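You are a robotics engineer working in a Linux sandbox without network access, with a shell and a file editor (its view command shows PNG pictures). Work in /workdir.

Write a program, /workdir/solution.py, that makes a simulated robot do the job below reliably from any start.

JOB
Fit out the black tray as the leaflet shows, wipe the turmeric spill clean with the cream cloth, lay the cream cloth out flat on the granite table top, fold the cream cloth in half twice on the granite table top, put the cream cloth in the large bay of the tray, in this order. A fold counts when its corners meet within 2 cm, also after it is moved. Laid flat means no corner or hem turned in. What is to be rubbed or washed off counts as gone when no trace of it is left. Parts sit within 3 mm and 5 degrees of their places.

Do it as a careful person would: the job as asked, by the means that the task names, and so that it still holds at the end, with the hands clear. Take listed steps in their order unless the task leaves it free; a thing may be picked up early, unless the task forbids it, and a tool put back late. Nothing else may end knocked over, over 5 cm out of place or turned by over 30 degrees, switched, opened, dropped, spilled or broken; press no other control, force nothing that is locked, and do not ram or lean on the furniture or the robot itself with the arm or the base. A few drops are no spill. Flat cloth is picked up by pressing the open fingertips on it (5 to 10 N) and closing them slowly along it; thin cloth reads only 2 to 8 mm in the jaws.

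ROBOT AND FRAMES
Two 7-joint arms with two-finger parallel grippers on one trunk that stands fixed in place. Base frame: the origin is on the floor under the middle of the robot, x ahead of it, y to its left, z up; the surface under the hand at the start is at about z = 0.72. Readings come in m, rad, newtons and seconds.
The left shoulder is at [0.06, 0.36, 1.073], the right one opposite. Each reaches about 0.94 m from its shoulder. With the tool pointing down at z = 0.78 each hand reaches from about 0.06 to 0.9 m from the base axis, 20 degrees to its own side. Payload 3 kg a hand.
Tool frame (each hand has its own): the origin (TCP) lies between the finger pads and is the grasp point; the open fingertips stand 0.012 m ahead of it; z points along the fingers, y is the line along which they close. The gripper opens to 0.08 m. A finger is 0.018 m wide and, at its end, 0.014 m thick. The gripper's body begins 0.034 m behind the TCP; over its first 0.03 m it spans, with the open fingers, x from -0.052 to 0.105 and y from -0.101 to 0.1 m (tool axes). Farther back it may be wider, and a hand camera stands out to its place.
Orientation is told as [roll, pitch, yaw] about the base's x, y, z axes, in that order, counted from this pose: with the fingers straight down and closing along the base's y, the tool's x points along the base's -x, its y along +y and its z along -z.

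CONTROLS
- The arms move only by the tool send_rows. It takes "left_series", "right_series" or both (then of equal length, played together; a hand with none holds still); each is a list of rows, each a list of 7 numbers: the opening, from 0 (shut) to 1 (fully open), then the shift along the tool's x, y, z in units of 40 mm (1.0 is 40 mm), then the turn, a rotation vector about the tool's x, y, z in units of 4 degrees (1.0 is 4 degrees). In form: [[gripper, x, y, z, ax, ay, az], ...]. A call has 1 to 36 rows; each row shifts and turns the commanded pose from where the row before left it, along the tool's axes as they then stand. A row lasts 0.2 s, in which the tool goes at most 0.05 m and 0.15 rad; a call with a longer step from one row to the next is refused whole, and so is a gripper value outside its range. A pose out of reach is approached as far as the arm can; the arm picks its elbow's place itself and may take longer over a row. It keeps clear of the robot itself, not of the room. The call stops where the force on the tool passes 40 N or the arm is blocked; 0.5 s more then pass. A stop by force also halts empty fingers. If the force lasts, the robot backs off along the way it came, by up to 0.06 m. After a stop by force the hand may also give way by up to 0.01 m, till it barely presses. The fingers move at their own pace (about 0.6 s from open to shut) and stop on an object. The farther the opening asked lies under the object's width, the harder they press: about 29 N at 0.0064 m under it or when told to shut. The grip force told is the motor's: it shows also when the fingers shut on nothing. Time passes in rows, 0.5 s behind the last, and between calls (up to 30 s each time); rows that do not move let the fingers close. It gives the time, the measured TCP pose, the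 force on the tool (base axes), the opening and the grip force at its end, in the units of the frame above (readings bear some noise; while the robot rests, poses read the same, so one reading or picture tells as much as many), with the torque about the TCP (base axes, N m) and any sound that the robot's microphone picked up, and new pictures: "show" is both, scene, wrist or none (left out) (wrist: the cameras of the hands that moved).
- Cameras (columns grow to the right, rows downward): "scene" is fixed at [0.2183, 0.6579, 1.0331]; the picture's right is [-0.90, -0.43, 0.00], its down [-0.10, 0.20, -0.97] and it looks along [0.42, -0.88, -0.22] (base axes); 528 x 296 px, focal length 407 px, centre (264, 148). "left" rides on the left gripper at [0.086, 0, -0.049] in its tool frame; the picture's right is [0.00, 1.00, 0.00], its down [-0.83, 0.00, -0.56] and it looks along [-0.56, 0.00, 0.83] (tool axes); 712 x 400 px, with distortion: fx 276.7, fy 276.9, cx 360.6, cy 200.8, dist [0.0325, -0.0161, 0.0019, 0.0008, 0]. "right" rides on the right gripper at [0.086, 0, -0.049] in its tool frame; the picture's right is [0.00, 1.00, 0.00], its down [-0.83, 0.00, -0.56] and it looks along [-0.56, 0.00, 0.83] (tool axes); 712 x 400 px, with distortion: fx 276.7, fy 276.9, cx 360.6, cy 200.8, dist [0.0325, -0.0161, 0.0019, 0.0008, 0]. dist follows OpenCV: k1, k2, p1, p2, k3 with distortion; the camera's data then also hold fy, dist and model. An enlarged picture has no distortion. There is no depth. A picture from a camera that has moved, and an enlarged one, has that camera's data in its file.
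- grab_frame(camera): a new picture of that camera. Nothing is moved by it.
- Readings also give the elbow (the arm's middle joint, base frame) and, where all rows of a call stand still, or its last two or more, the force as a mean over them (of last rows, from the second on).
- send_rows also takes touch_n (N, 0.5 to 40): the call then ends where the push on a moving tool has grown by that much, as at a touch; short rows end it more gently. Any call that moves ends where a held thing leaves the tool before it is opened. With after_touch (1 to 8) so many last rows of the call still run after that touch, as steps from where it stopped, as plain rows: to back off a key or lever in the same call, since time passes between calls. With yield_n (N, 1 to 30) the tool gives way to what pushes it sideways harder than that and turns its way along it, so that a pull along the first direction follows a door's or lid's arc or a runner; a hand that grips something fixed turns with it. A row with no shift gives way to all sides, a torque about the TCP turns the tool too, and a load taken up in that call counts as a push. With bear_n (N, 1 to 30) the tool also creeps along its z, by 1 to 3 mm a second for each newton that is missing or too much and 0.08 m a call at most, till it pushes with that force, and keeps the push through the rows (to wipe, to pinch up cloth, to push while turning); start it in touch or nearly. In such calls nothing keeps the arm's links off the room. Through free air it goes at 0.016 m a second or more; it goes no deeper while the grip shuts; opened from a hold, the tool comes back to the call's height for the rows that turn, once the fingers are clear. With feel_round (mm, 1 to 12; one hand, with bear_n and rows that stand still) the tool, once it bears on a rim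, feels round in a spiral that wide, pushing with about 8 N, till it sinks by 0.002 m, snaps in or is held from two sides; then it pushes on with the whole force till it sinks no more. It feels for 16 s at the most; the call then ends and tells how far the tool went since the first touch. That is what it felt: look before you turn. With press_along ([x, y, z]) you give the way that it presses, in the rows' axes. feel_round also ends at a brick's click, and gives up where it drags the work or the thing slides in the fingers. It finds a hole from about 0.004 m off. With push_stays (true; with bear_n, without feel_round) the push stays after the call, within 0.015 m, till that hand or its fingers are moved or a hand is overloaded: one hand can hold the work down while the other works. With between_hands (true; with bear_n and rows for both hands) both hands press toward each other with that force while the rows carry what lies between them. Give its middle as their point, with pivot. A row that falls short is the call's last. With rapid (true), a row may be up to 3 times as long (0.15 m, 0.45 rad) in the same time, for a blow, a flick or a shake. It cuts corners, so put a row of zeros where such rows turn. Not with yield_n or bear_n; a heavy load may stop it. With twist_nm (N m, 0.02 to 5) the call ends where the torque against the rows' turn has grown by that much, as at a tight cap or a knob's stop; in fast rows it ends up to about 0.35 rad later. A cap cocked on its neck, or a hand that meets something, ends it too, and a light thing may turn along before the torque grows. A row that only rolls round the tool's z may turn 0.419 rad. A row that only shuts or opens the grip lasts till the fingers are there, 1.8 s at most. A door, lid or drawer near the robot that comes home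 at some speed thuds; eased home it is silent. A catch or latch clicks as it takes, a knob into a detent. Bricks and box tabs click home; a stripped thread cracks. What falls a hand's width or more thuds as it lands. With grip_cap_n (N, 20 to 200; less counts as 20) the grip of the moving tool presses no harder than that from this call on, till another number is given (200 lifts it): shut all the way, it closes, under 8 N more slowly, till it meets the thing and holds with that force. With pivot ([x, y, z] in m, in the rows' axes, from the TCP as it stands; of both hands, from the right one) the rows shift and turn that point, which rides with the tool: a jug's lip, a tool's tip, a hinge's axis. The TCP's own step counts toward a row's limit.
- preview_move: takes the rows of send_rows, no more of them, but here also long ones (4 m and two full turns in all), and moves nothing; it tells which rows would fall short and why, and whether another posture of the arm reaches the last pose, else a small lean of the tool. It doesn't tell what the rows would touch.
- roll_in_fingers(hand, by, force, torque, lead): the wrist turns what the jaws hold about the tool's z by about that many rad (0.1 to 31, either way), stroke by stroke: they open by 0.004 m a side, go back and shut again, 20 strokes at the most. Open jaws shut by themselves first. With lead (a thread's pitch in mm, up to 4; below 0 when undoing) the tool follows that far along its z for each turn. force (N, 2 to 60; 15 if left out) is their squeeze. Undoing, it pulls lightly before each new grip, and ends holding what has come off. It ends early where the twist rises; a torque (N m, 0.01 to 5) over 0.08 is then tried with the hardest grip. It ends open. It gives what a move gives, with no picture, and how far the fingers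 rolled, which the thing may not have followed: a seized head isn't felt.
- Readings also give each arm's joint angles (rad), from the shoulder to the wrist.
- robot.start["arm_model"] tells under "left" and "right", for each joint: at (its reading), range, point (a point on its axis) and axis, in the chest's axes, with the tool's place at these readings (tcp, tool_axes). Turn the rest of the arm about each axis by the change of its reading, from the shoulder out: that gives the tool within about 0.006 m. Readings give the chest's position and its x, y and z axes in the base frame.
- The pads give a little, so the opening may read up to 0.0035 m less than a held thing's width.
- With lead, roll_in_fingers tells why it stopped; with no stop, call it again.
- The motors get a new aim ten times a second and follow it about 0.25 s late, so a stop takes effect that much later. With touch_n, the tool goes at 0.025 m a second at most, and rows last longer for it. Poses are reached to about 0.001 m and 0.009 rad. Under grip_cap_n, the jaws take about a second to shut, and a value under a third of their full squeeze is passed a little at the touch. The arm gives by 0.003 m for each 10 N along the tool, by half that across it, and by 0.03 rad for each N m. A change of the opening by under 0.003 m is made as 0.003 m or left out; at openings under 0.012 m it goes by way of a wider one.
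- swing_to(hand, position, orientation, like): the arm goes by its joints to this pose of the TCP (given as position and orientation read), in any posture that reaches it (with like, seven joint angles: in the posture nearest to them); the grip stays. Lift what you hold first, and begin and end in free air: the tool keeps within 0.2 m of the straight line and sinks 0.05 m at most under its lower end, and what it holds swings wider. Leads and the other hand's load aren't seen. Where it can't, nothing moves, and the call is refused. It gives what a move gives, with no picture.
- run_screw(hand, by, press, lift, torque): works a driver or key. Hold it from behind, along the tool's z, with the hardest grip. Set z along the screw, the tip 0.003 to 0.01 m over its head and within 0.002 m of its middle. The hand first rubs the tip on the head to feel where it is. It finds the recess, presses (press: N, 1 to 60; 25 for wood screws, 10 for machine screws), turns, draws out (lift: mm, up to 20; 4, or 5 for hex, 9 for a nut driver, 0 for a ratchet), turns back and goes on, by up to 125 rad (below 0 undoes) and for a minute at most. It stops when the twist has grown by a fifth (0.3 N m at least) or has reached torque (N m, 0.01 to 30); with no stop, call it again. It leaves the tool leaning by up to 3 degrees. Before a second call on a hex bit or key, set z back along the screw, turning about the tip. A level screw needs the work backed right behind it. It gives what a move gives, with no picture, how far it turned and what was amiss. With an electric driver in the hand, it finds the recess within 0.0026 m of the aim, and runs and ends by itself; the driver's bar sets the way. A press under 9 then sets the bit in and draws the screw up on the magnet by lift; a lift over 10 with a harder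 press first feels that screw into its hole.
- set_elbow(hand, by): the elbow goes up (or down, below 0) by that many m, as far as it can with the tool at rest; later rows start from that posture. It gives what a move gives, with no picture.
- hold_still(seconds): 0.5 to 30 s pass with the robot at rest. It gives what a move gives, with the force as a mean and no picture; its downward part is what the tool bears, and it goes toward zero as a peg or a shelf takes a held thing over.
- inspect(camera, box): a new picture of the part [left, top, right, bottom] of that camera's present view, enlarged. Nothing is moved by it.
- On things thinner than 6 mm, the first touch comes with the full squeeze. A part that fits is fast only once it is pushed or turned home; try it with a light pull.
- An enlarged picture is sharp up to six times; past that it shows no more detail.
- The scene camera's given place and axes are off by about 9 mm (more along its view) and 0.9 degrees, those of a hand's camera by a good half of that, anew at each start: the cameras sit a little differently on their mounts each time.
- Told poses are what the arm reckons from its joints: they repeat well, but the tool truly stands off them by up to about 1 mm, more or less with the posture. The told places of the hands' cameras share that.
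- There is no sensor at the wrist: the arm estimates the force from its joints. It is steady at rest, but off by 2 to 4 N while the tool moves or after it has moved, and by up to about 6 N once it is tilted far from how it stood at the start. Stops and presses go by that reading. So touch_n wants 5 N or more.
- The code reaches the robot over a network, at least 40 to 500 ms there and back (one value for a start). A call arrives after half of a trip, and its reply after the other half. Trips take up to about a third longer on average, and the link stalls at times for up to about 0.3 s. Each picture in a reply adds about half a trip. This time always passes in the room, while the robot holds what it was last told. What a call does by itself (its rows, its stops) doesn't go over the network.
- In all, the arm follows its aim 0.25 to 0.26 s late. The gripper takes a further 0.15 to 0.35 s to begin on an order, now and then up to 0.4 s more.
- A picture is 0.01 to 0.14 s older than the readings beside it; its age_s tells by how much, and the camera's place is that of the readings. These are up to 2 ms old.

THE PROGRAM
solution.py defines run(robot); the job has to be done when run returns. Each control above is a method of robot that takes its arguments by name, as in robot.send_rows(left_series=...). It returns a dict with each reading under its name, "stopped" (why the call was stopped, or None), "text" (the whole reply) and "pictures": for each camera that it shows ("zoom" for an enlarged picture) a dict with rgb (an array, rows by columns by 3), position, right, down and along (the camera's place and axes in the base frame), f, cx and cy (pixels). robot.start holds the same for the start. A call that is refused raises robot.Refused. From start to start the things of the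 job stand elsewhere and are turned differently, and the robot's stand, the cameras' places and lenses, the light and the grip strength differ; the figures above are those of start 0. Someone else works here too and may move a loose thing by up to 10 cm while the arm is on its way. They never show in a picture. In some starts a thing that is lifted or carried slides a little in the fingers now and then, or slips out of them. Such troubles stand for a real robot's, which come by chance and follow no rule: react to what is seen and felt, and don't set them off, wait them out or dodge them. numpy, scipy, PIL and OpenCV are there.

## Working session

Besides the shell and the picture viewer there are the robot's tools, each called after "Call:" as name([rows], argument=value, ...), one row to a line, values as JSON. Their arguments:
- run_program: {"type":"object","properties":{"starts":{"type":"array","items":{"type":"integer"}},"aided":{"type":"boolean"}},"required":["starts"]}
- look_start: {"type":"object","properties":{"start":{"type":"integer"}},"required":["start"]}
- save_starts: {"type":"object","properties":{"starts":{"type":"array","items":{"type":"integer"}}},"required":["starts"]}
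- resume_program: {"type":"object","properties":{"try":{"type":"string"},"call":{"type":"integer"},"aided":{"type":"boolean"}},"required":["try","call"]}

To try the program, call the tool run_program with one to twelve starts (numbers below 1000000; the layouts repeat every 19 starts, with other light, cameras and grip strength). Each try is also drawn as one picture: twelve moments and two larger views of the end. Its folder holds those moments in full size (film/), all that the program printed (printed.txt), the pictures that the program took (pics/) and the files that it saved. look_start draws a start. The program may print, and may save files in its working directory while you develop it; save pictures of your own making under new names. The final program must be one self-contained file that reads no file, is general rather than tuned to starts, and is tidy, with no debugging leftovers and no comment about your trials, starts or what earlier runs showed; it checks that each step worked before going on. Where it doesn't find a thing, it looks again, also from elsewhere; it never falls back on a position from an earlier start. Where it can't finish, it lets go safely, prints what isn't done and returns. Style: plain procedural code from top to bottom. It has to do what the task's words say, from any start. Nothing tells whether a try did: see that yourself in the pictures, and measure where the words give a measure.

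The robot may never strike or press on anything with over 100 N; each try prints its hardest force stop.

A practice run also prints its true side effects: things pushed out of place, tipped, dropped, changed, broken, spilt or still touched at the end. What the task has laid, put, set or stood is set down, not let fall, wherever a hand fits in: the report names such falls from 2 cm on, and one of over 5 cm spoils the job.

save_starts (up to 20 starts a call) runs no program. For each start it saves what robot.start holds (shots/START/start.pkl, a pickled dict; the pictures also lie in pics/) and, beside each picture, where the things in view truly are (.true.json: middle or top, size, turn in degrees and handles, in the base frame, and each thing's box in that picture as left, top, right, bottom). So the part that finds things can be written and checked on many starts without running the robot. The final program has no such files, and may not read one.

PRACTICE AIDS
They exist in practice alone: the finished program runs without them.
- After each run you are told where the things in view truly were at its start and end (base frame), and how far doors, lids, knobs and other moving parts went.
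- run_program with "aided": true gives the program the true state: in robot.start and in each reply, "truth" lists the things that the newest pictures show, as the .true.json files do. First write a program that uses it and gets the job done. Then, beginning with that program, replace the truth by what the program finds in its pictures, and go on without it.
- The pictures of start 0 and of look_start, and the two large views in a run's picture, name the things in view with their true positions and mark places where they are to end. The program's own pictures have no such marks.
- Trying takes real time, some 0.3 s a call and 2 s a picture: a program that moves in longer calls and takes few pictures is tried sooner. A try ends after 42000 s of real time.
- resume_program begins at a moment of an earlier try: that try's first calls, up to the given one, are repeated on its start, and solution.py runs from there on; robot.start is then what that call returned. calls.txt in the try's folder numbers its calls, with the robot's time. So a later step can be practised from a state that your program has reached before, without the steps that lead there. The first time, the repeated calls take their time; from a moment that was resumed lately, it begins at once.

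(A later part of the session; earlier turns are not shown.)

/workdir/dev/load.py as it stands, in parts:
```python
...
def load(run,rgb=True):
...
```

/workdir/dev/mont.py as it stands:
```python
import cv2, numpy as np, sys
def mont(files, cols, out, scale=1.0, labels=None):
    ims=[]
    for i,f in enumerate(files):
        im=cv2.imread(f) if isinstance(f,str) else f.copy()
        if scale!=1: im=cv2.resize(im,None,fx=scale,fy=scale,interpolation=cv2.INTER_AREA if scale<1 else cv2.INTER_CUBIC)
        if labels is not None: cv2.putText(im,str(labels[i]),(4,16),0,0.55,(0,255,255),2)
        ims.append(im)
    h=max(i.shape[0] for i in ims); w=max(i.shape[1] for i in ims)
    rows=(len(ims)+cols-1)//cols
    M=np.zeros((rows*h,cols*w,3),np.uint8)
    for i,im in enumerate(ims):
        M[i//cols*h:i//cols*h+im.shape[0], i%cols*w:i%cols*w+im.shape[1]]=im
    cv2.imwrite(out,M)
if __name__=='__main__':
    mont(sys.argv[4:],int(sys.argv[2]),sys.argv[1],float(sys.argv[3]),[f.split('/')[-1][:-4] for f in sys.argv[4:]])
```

View /workdir/view/a.png

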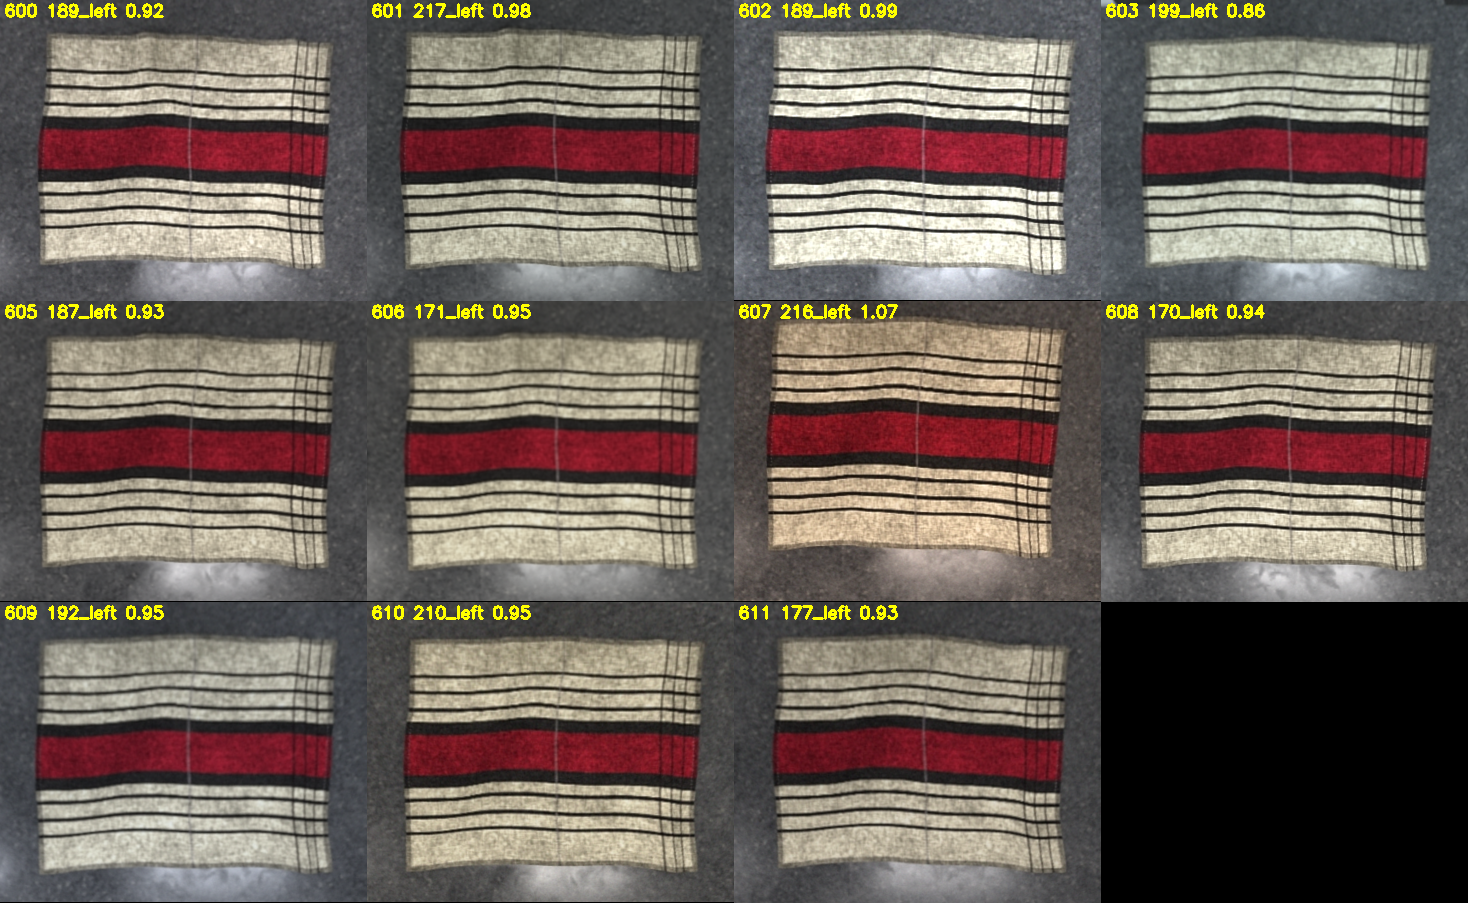

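View /workdir/view/b.png

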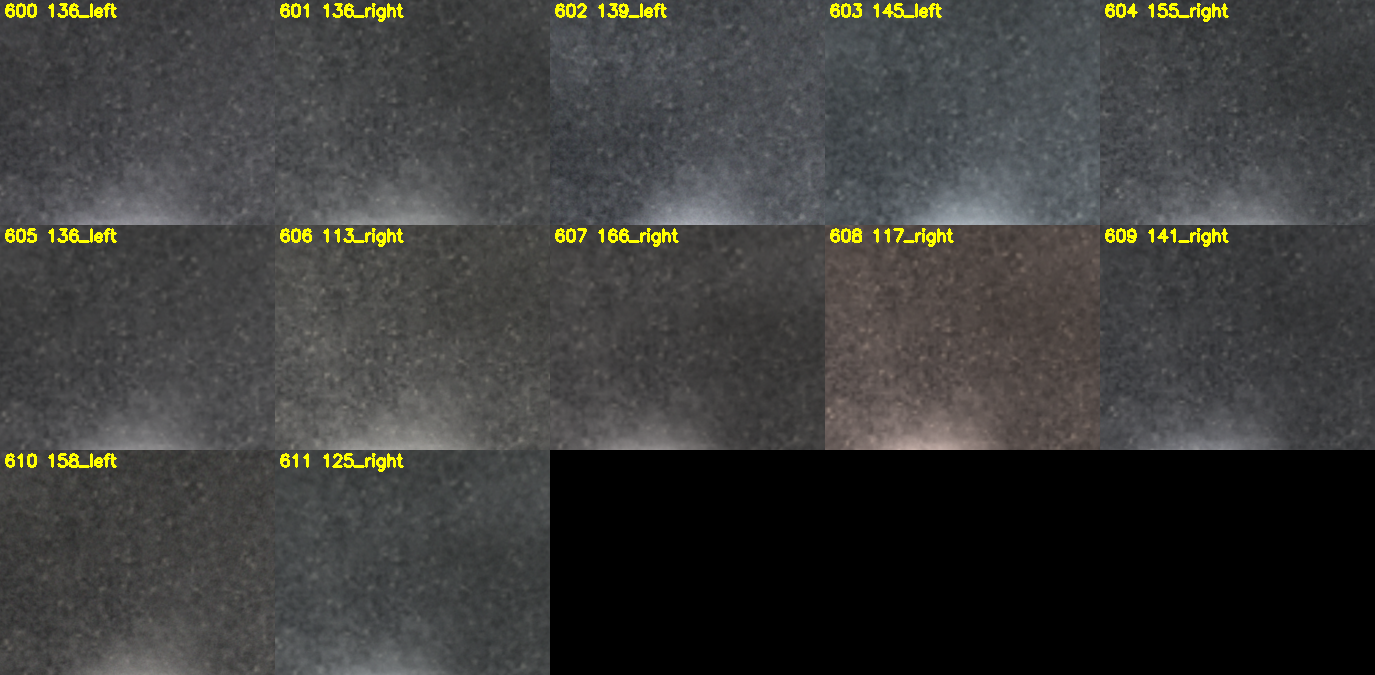

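```bash
cd /workdir && python3 dev/mont.py view/a.png 5 0.42 $(ls runs/150_start604/pics/*.png | awk -F/ '{n=substr($NF,1,3)+0; if(n>=185 && n<=262) print}' | head -30); cmp solution.py runs/150_start604/solution.py && echo same; grep -n -E "^(import|from) " solution.py; grep -n -E "truth|pickle|imwrite|\.json" solution.py | head
```

```text
same
3:import contextlib
4:import itertools
5:import re
7:import cv2
8:import numpy as np
9:from scipy import ndimage
10:from scipy.optimize import least_squares
11:from scipy.spatial.transform import Rotation
```

View /workdir/view/a.png

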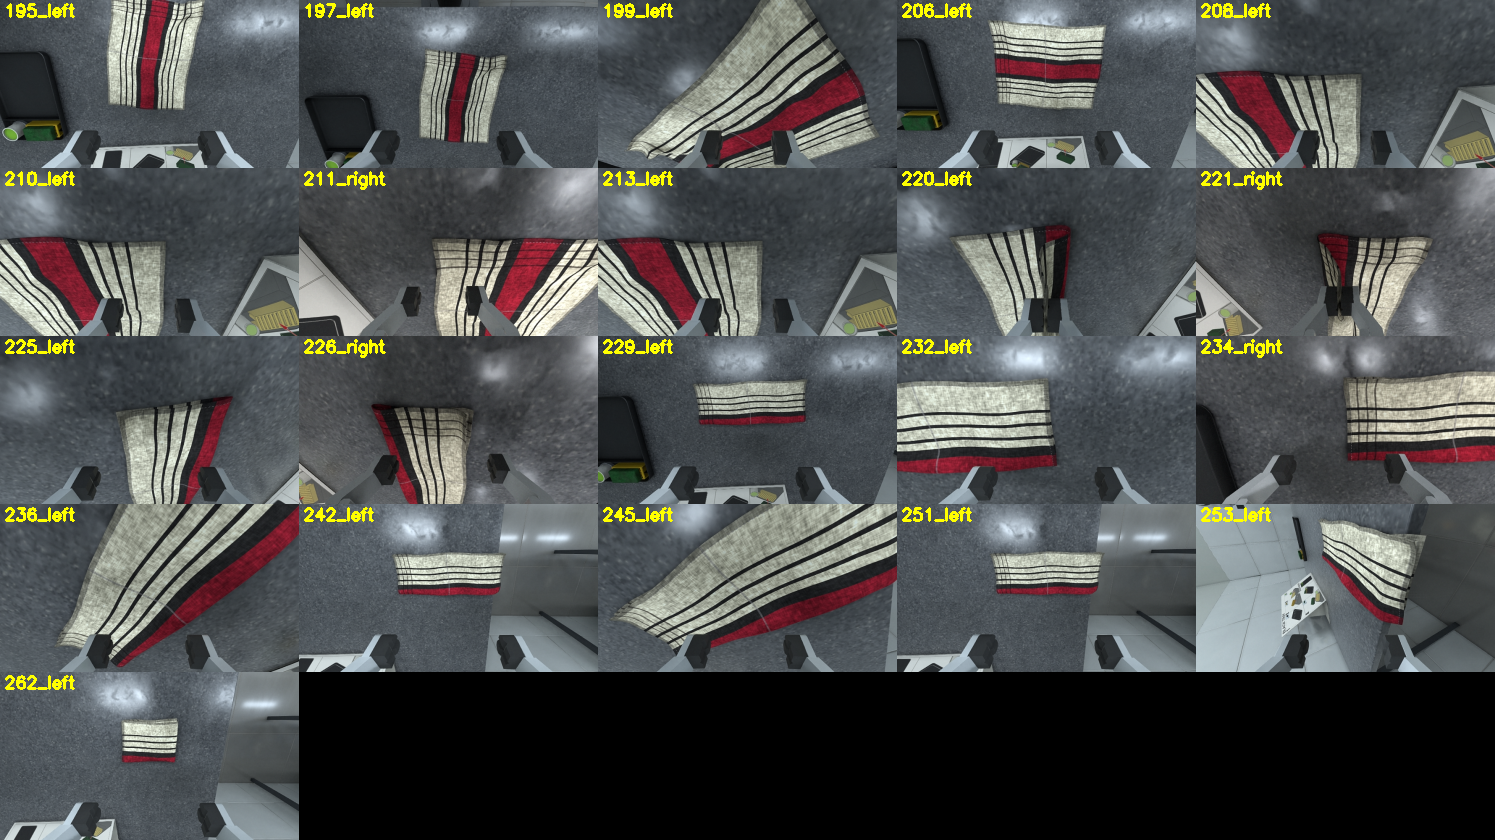

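```bash
cd /workdir && sed -n '/^def pick_part/,/^def warmth/p' solution.py | head -225 | sed -n '1,55p;92,112p;150,222p'; python3 - <<'E'
import glob,json
for s in (606,601,603,604,607,610):
    o=[]
    for f in sorted(glob.glob(f'runs/150_start{s}/pics/*.json')):
        n=int(f.split('/')[-1][:3])
        if 8<n<150 and 'true' not in f:
            p=json.load(open(f))['position']; o.append(f"{n}{f.split('_')[-1][0]}({p[0]:.2f},{p[1]:.2f},{p[2]:.2f})")
    print(s,' '.join(o))
E
```

```text
def pick_part(name):
    """Take hold of a part. Gives the grasp, or None where the part was not as expected."""
    frame, bare = locate_part(name), None
    for _ in range(4):
        grasp = plan_grasp(name, frame)
        if grasp is None:
            draw_clear(name, frame)
            return None
        hand = grasp["hand"]
        if bare is None and not grasp["direct"]:
            bare = map_bare_granite()
        park(OTHER[hand])
        state["grip"][hand] = JAW
        over = grasp["position"] - 0.06 * grasp["axes"][:, 2]
        if np.linalg.norm(pose(hand)[0] - over) > 0.05:
            rise(hand, TRAVEL)
            move(hand, at(over, TRAVEL), grasp["axes"])
        view = look_from(hand, over, grasp["axes"])
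        state["parts"][name] = None
        note_things(view)
        before = frame
        if name != "tub" or not is_aslant(before):      # a tipped tub is judged better from above
            frame = state["parts"][name]
        if frame is None:
            return None
        turn = max((turned @ before[1].T for turned in like_turns(name, frame)), key=np.trace)
        if np.linalg.norm(frame[0] - before[0]) < 0.012 and Rotation.from_matrix(turn).magnitude() < 0.15:
            break
    else:
        return None
    position, axes = frame[0] + turn @ (grasp["position"] - before[0]), turn @ grasp["axes"]
    state["grip"][hand] = grasp["width"]
    move(hand, position + 0.028 * turn @ grasp["way_up"], axes, speed=0.06, settle=1)
    move(hand, position, axes, speed=0.03, touch_n=10)
    landed = pose(hand)[0][2] < position[2] + 0.004
    if landed:
        set_jaws([hand], 0.0, rows=1, grip_cap_n=25)
        state["reading"] = state["robot"].hold_still(seconds=0.5)
    state["parts"][name] = None
    if not (landed and holds_part(hand, name)):
        let_go(hand, grasp["width"])
        state["grip"][hand] = JAW
        return None
    state["fallen"].pop(name, None)
    # A tub that lay on its side is turned up only so far that it drops onto its base when let go.
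    (position, axes), lean = pose(hand), np.clip(grasp["lean"], -0.5, 0.6)
    foot = tool(0, grasp["lean"]) @ (within((position, axes), frame[0]) * [1, 0, 1])
    if is_aslant(frame):
        follow({hand: [(position + 0.015 * grasp["way_up"], axes),
                       (position + 0.035 * UP, tool(tool_yaw(axes), lean))]}, speed=0.06)
    return {**grasp, "bare": bare, "held": (foot @ tool(0, lean), tool(0, lean).T)}


def holds_part(hand, name):
    return -0.014 < opening(hand) - PARTS[name]["size"][1] < 0.0017


def carry(hand, name, held, goal):
    """Carry a part low over the table and round the leaflet, to just above a frame."""
    position, axes = pose(hand)
    start = placed((position, axes), held[0])
    lane = min(start[0], goal[0][0], state["leaflet"][0][0] - 0.11, state["tray"][0][0] + 0.01)
    route = np.array([start, (lane, start[1], 0), (lane, goal[0][1], 0), goal[0]])
    height = TABLE + 0.044
    tub = state["parts"].get("tub")
    if name != "tub":
        way = np.concatenate([np.linspace(a, b, 20) for a, b in zip(route, route[1:])])
        if tub is None or np.linalg.norm((way - tub[0])[:, :2], axis=1).min() < 0.095:
            height = TABLE + 0.06
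    turns = [axes @ held[1]] * 2 + [goal[1]] * 2
    poses = [hand_pose_for((at(point, height), turn), held) for point, turn in zip(route, turns)]
    move(hand, *poses[0], speed=0.08)
    return holds_part(hand, name) and follow({hand: poses[1:]}, speed=0.15, settle=1)


def lower_part(hand, held, goal, clearance):
    return (np.linalg.norm(frame[0] - seat[0]) < PARTS[name]["play"] + slack
            and abs(turn) < np.radians(3.5) + 10 * slack)


def seat_part(name, held):
    """Bring the part in the right hand to its seat and let go of it there."""
    tray_checked = False
    for _ in range(3):
        seat = seat_of(name)
        if abs(wrist_twist("right", seat[0], heading(seat[1][:, 0]))) > np.pi / 2:
            seat = seat[0], seat[1] @ spin(np.pi)
        arrived = carry("right", name, held, seat)
        view = look("right")
        held = measure_hold("right", name, held, view)
        if held is None:
            let_go("right")
            return False
        if arrived and (tray_checked or tray_in_place(view)):
            break
        if arrived:
            locate_tray()
            tray_checked = True
    else:
        set_down("right")
        return False
    standing = lower_part("right", held, seat, 0.006 if name == "scourer" else 0.016)
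    if standing > 0.004 and name != "scourer":
        standing -= pose("right")[0][2]
        play({"right": [pose("right")] * 4}, bear_n=15, feel_round=4)
        standing += pose("right")[0][2]
    # The fingers have no room to open between the walls of the small bay.
    rise("right", TABLE + TRAY_SIZE[2] + TIP + 0.003, speed=0.02, slack=0.001)
    let_go("right", PARTS[name]["size"][1] + 0.008)
    view = look_at_seat(name, tool_yaw(pose("right")[1]))
    locate_tray(close=name != "scourer")    # from close by, the scourer hides the rim
    return standing < 0.005 and part_is_seated(name, view)


def relay_part(name, grasp):
    """Set a part down where the right hand can take it squarely."""
    hand, spot = grasp["hand"], free_spot(grasp["bare"])
    arrived = carry(hand, name, grasp["held"], spot)
    if arrived:
        lower_part(hand, grasp["held"], spot, 0.012)
        state["parts"][name] = spot
    let_go(hand)
    return arrived


def fit_part(name):
    for _ in range(8):
        unwind()
        grasp = pick_part(name)
        if grasp and grasp["direct"] and seat_part(name, grasp["held"]):
            state["seated"].add(name)
            state["parts"][name] = seat_of(name)
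            return
        if grasp is None or grasp["direct"] or not relay_part(name, grasp):
            state["fallen"][name] = min((pose(hand)[0] for hand in HANDS), key=lambda point: point[2])
    raise RuntimeError(f"the {name} would not sit in its place")


def fit_out_tray():
    locate_tray()
    for name in PARTS:
        fit_part(name)


# ---------------------------------------------------------------- seeing cloth, spill and edge

SHEET = np.array([0.354, 0.279])        # the cloth, laid out
CLOTH_TOP = TABLE + 0.003
MAP = make_grid((0.58, 0.05), (0.39, 0.81), 0.0015)
606 11r(0.69,-0.38,0.89) 16r(0.61,-0.23,0.86) 25r(0.76,-0.43,0.84) 36r(0.76,-0.43,0.87) 40r(0.70,-0.38,0.89) 45r(0.61,-0.06,0.87) 54r(0.76,-0.53,0.85) 64r(0.76,-0.53,0.89) 66r(0.70,-0.38,0.89) 71r(0.73,-0.08,0.85) 80r(0.76,-0.43,0.83) 89r(0.76,-0.43,0.89) 93r(0.58,-0.38,1.03) 95r(0.51,-0.06,1.11) 97l(0.55,0.26,1.11) 100l(0.57,0.31,0.84) 113r(0.54,-0.03,0.97) 116l(0.38,0.48,0.96) 118l(0.44,0.55,0.96) 120l(0.40,0.58,0.96) 122l(0.50,0.26,1.11) 125r(0.62,0.23,0.84) 131l(0.45,0.27,1.11) 133l(0.33,0.33,1.11) 135r(0.49,0.18,0.84) 142l(0.48,0.06,1.11) 144l(0.45,0.25,0.84)
601 11r(0.69,-0.37,0.89) 16r(0.52,-0.07,0.86) 25r(0.76,-0.43,0.84) 36r(0.76,-0.43,0.87) 40r(0.70,-0.38,0.89) 44r(0.28,0.00,1.10) 49l(0.67,0.09,0.87) 69r(0.47,-0.07,0.87) 79r(0.76,-0.53,0.85) 88r(0.76,-0.53,0.89) 91r(0.70,-0.38,0.89) 95r(0.54,-0.10,0.85) 104r(0.76,-0.43,0.83) 113r(0.76,-0.43,0.89) 116r(0.58,-0.39,1.03) 119r(0.51,-0.06,1.11) 121l(0.58,0.30,1.11) 123l(0.59,0.35,0.84) 136r(0.53,-0.03,0.97) 138l(0.38,0.48,0.96) 141l(0.44,0.55,0.96) 143l(0.40,0.58,0.96) 145l(0.51,0.27,1.11) 147l(0.46,0.27,0.84)
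603 11r(0.69,-0.28,0.89) 16r(0.68,-0.16,0.86) 25r(0.76,-0.34,0.85) 36r(0.76,-0.33,0.87) 40r(0.70,-0.28,0.89) 45r(0.61,-0.08,0.87) 54r(0.76,-0.43,0.85) 57r(0.70,-0.28,0.89) 62r(0.76,-0.43,0.85) 74r(0.76,-0.43,0.89) 76r(0.70,-0.28,0.89) 80r(0.28,-0.00,1.10) 85l(0.76,0.20,0.85) 105r(0.39,-0.01,0.85) 113r(0.76,-0.34,0.83) 122r(0.76,-0.34,0.89) 125r(0.58,-0.28,1.03) 127l(0.51,0.05,1.11) 130l(0.57,0.36,1.11) 132l(0.61,0.44,0.84) 145l(0.53,0.07,0.97) 147l(0.38,0.48,0.96) 149l(0.44,0.55,0.96)
604 11r(0.69,-0.38,0.89) 15r(0.28,-0.00,1.10) 18r(0.77,-0.12,0.85) 36r(0.38,-0.00,0.86) 46r(0.76,-0.43,0.85) 57r(0.76,-0.44,0.87) 61r(0.69,-0.38,0.89) 65r(0.28,0.00,1.10) 70l(0.70,0.20,0.87) 90r(0.47,-0.06,0.87) 99r(0.76,-0.54,0.85) 108r(0.76,-0.54,0.89) 110r(0.69,-0.38,0.89) 115r(0.71,-0.15,0.85) 123r(0.76,-0.44,0.83) 132r(0.76,-0.44,0.89) 135r(0.58,-0.39,1.03) 138r(0.51,-0.06,1.11) 140l(0.58,0.30,1.11) 142l(0.59,0.38,0.84)
607 11r(0.74,-0.38,0.89) 16r(0.65,-0.21,0.86) 25r(0.81,-0.43,0.84) 36r(0.81,-0.43,0.87) 40r(0.75,-0.38,0.89) 44r(0.28,0.00,1.10) 49l(0.73,0.13,0.87) 70r(0.52,-0.09,0.87) 79r(0.81,-0.53,0.86) 89r(0.81,-0.53,0.89) 92r(0.75,-0.38,0.89) 95r(0.28,0.00,1.10) 99r(0.71,-0.14,0.82) 115r(0.44,0.01,0.85) 123r(0.81,-0.43,0.83) 132r(0.82,-0.43,0.89) 136r(0.63,-0.38,1.03) 138r(0.51,-0.05,1.11) 140l(0.61,0.27,1.11) 142l(0.40,0.21,1.11) 145l(0.62,0.36,0.84)
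610 11r(0.69,-0.27,0.89) 15r(0.28,-0.00,1.10) 20l(0.74,0.15,0.85) 41r(0.39,-0.03,0.86) 50r(0.76,-0.33,0.85) 61r(0.76,-0.33,0.87) 65r(0.70,-0.28,0.89) 68r(0.28,0.00,1.10) 74l(0.65,0.25,0.87) 94r(0.48,-0.11,0.87) 102r(0.76,-0.43,0.85) 111r(0.76,-0.43,0.89) 114r(0.70,-0.28,0.89) 118r(0.65,-0.08,0.85) 126r(0.76,-0.33,0.83) 135r(0.76,-0.33,0.89) 139r(0.58,-0.28,1.03) 141l(0.51,0.04,1.11) 143l(0.59,0.31,1.11) 145l(0.59,0.40,0.84)
```

```bash
cd /workdir && python3 - <<'E'
import glob,sys
sys.path.insert(0,'dev'); from mont import mont
for out,ss in (('a',(601,603,604)),('b',(607,610))):
    fs=[];lb=[]
    for s in ss:
        a=[f for f in sorted(glob.glob(f'runs/150_start{s}/pics/*.png')) if 10<int(f.split('/')[-1][:3])<150][:21]
        fs+=a; lb+=[f"{s} {f.split('/')[-1][:5]}" for f in a]
    mont(fs,7,f'view/{out}.png',0.32,lb)
E
```

```text
(no output)
```

View /workdir/view/a.png

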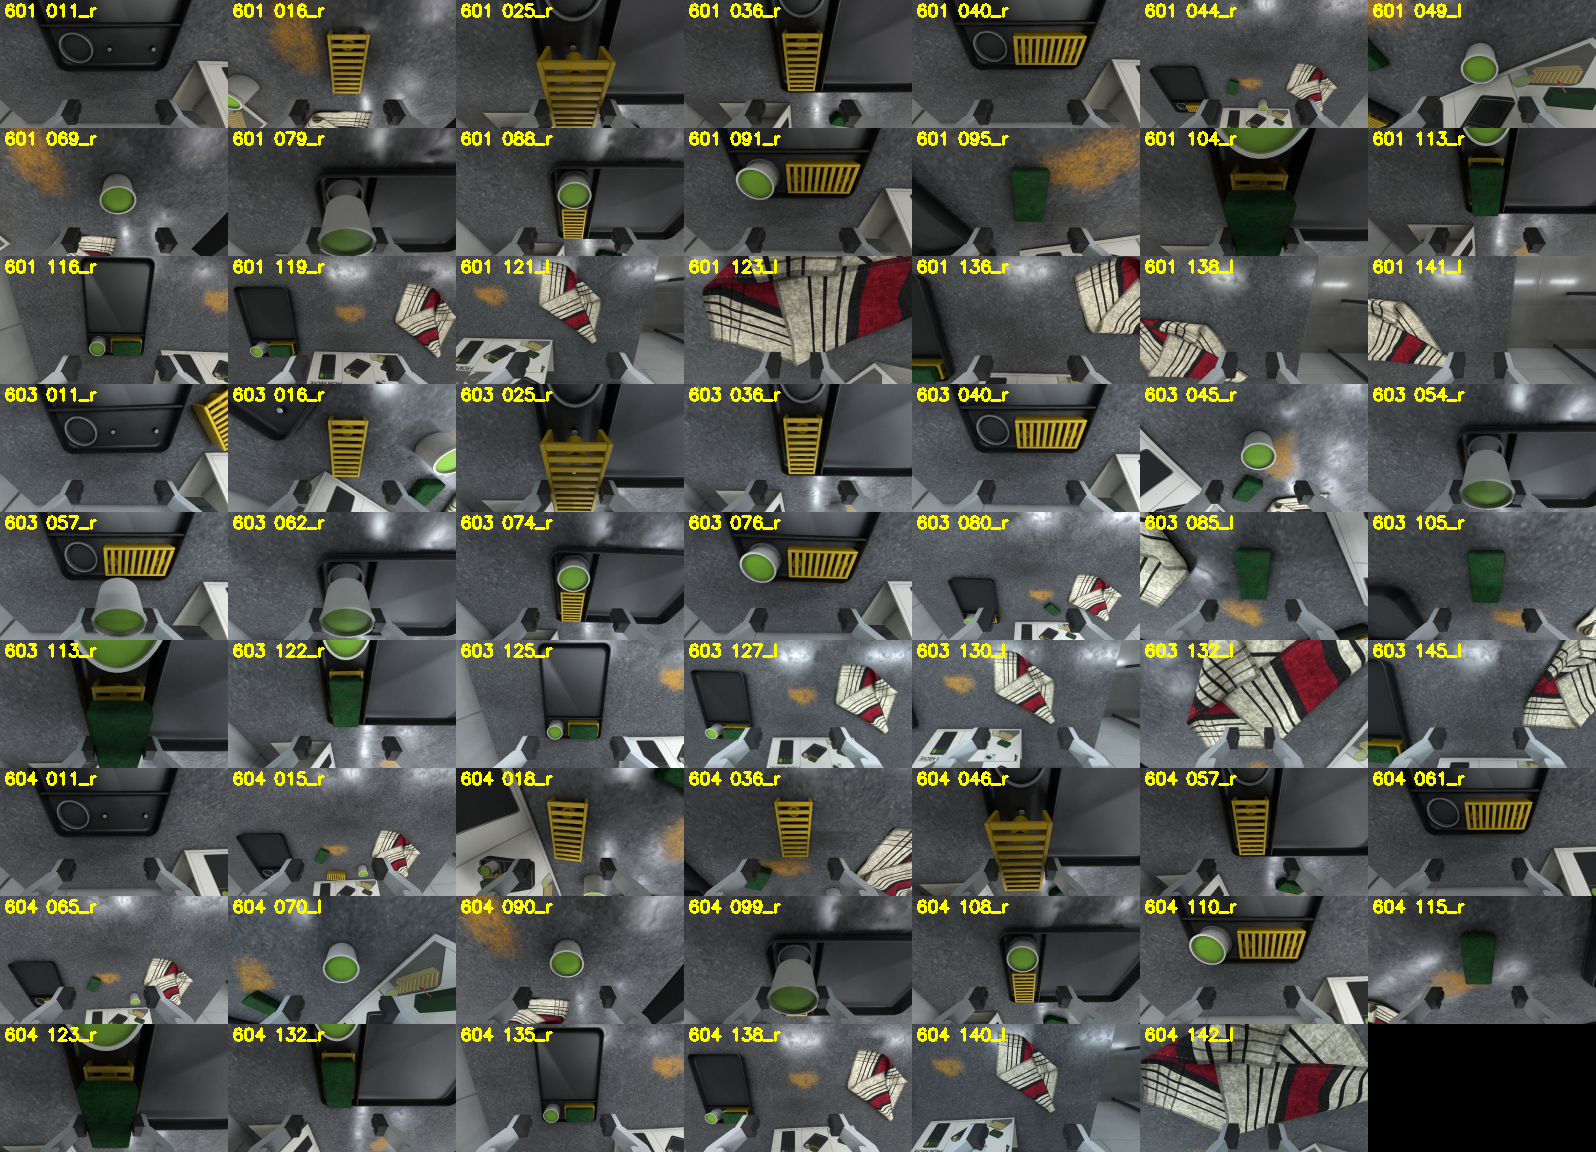

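View /workdir/view/b.png

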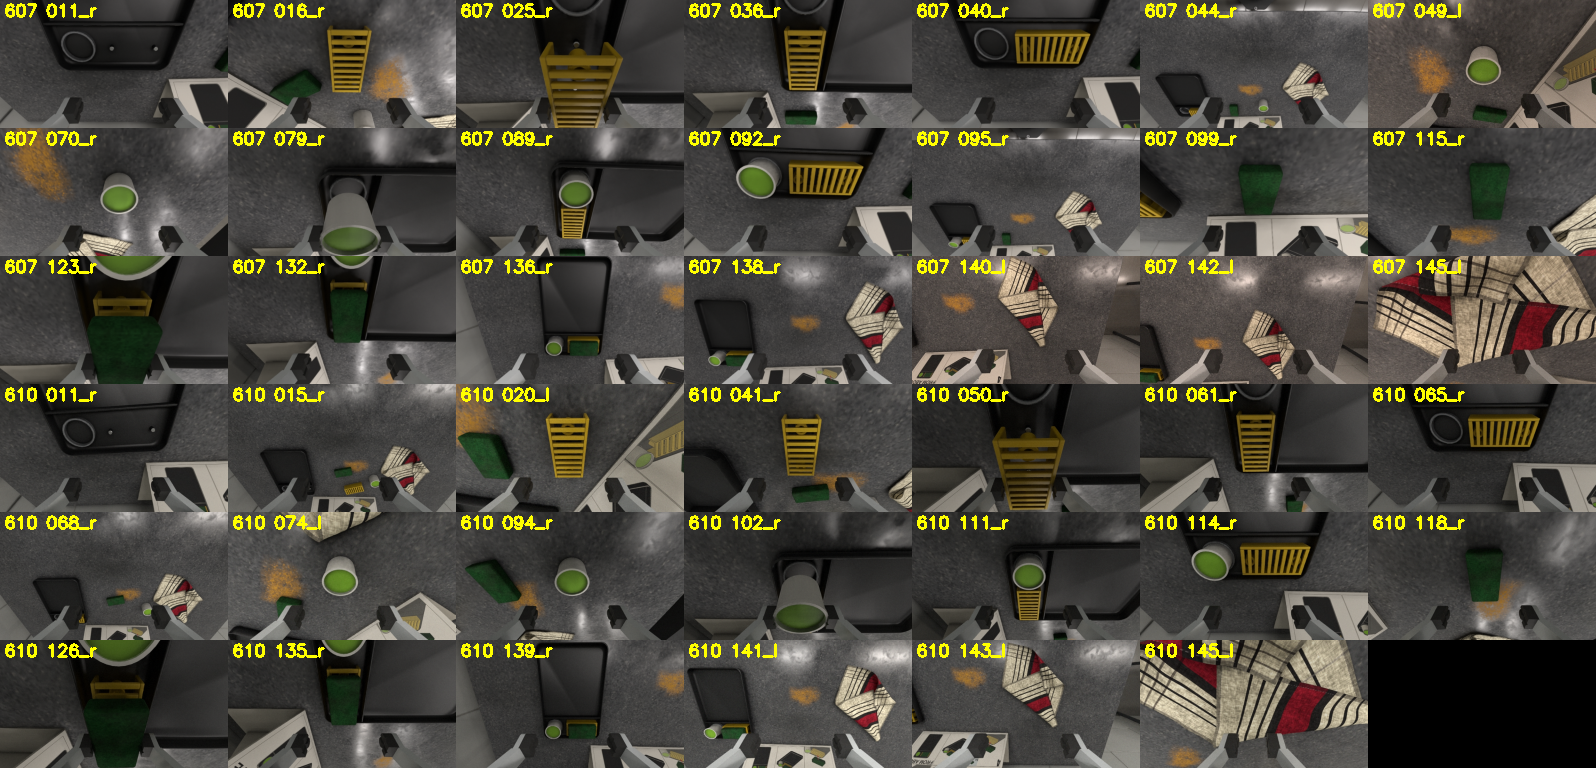

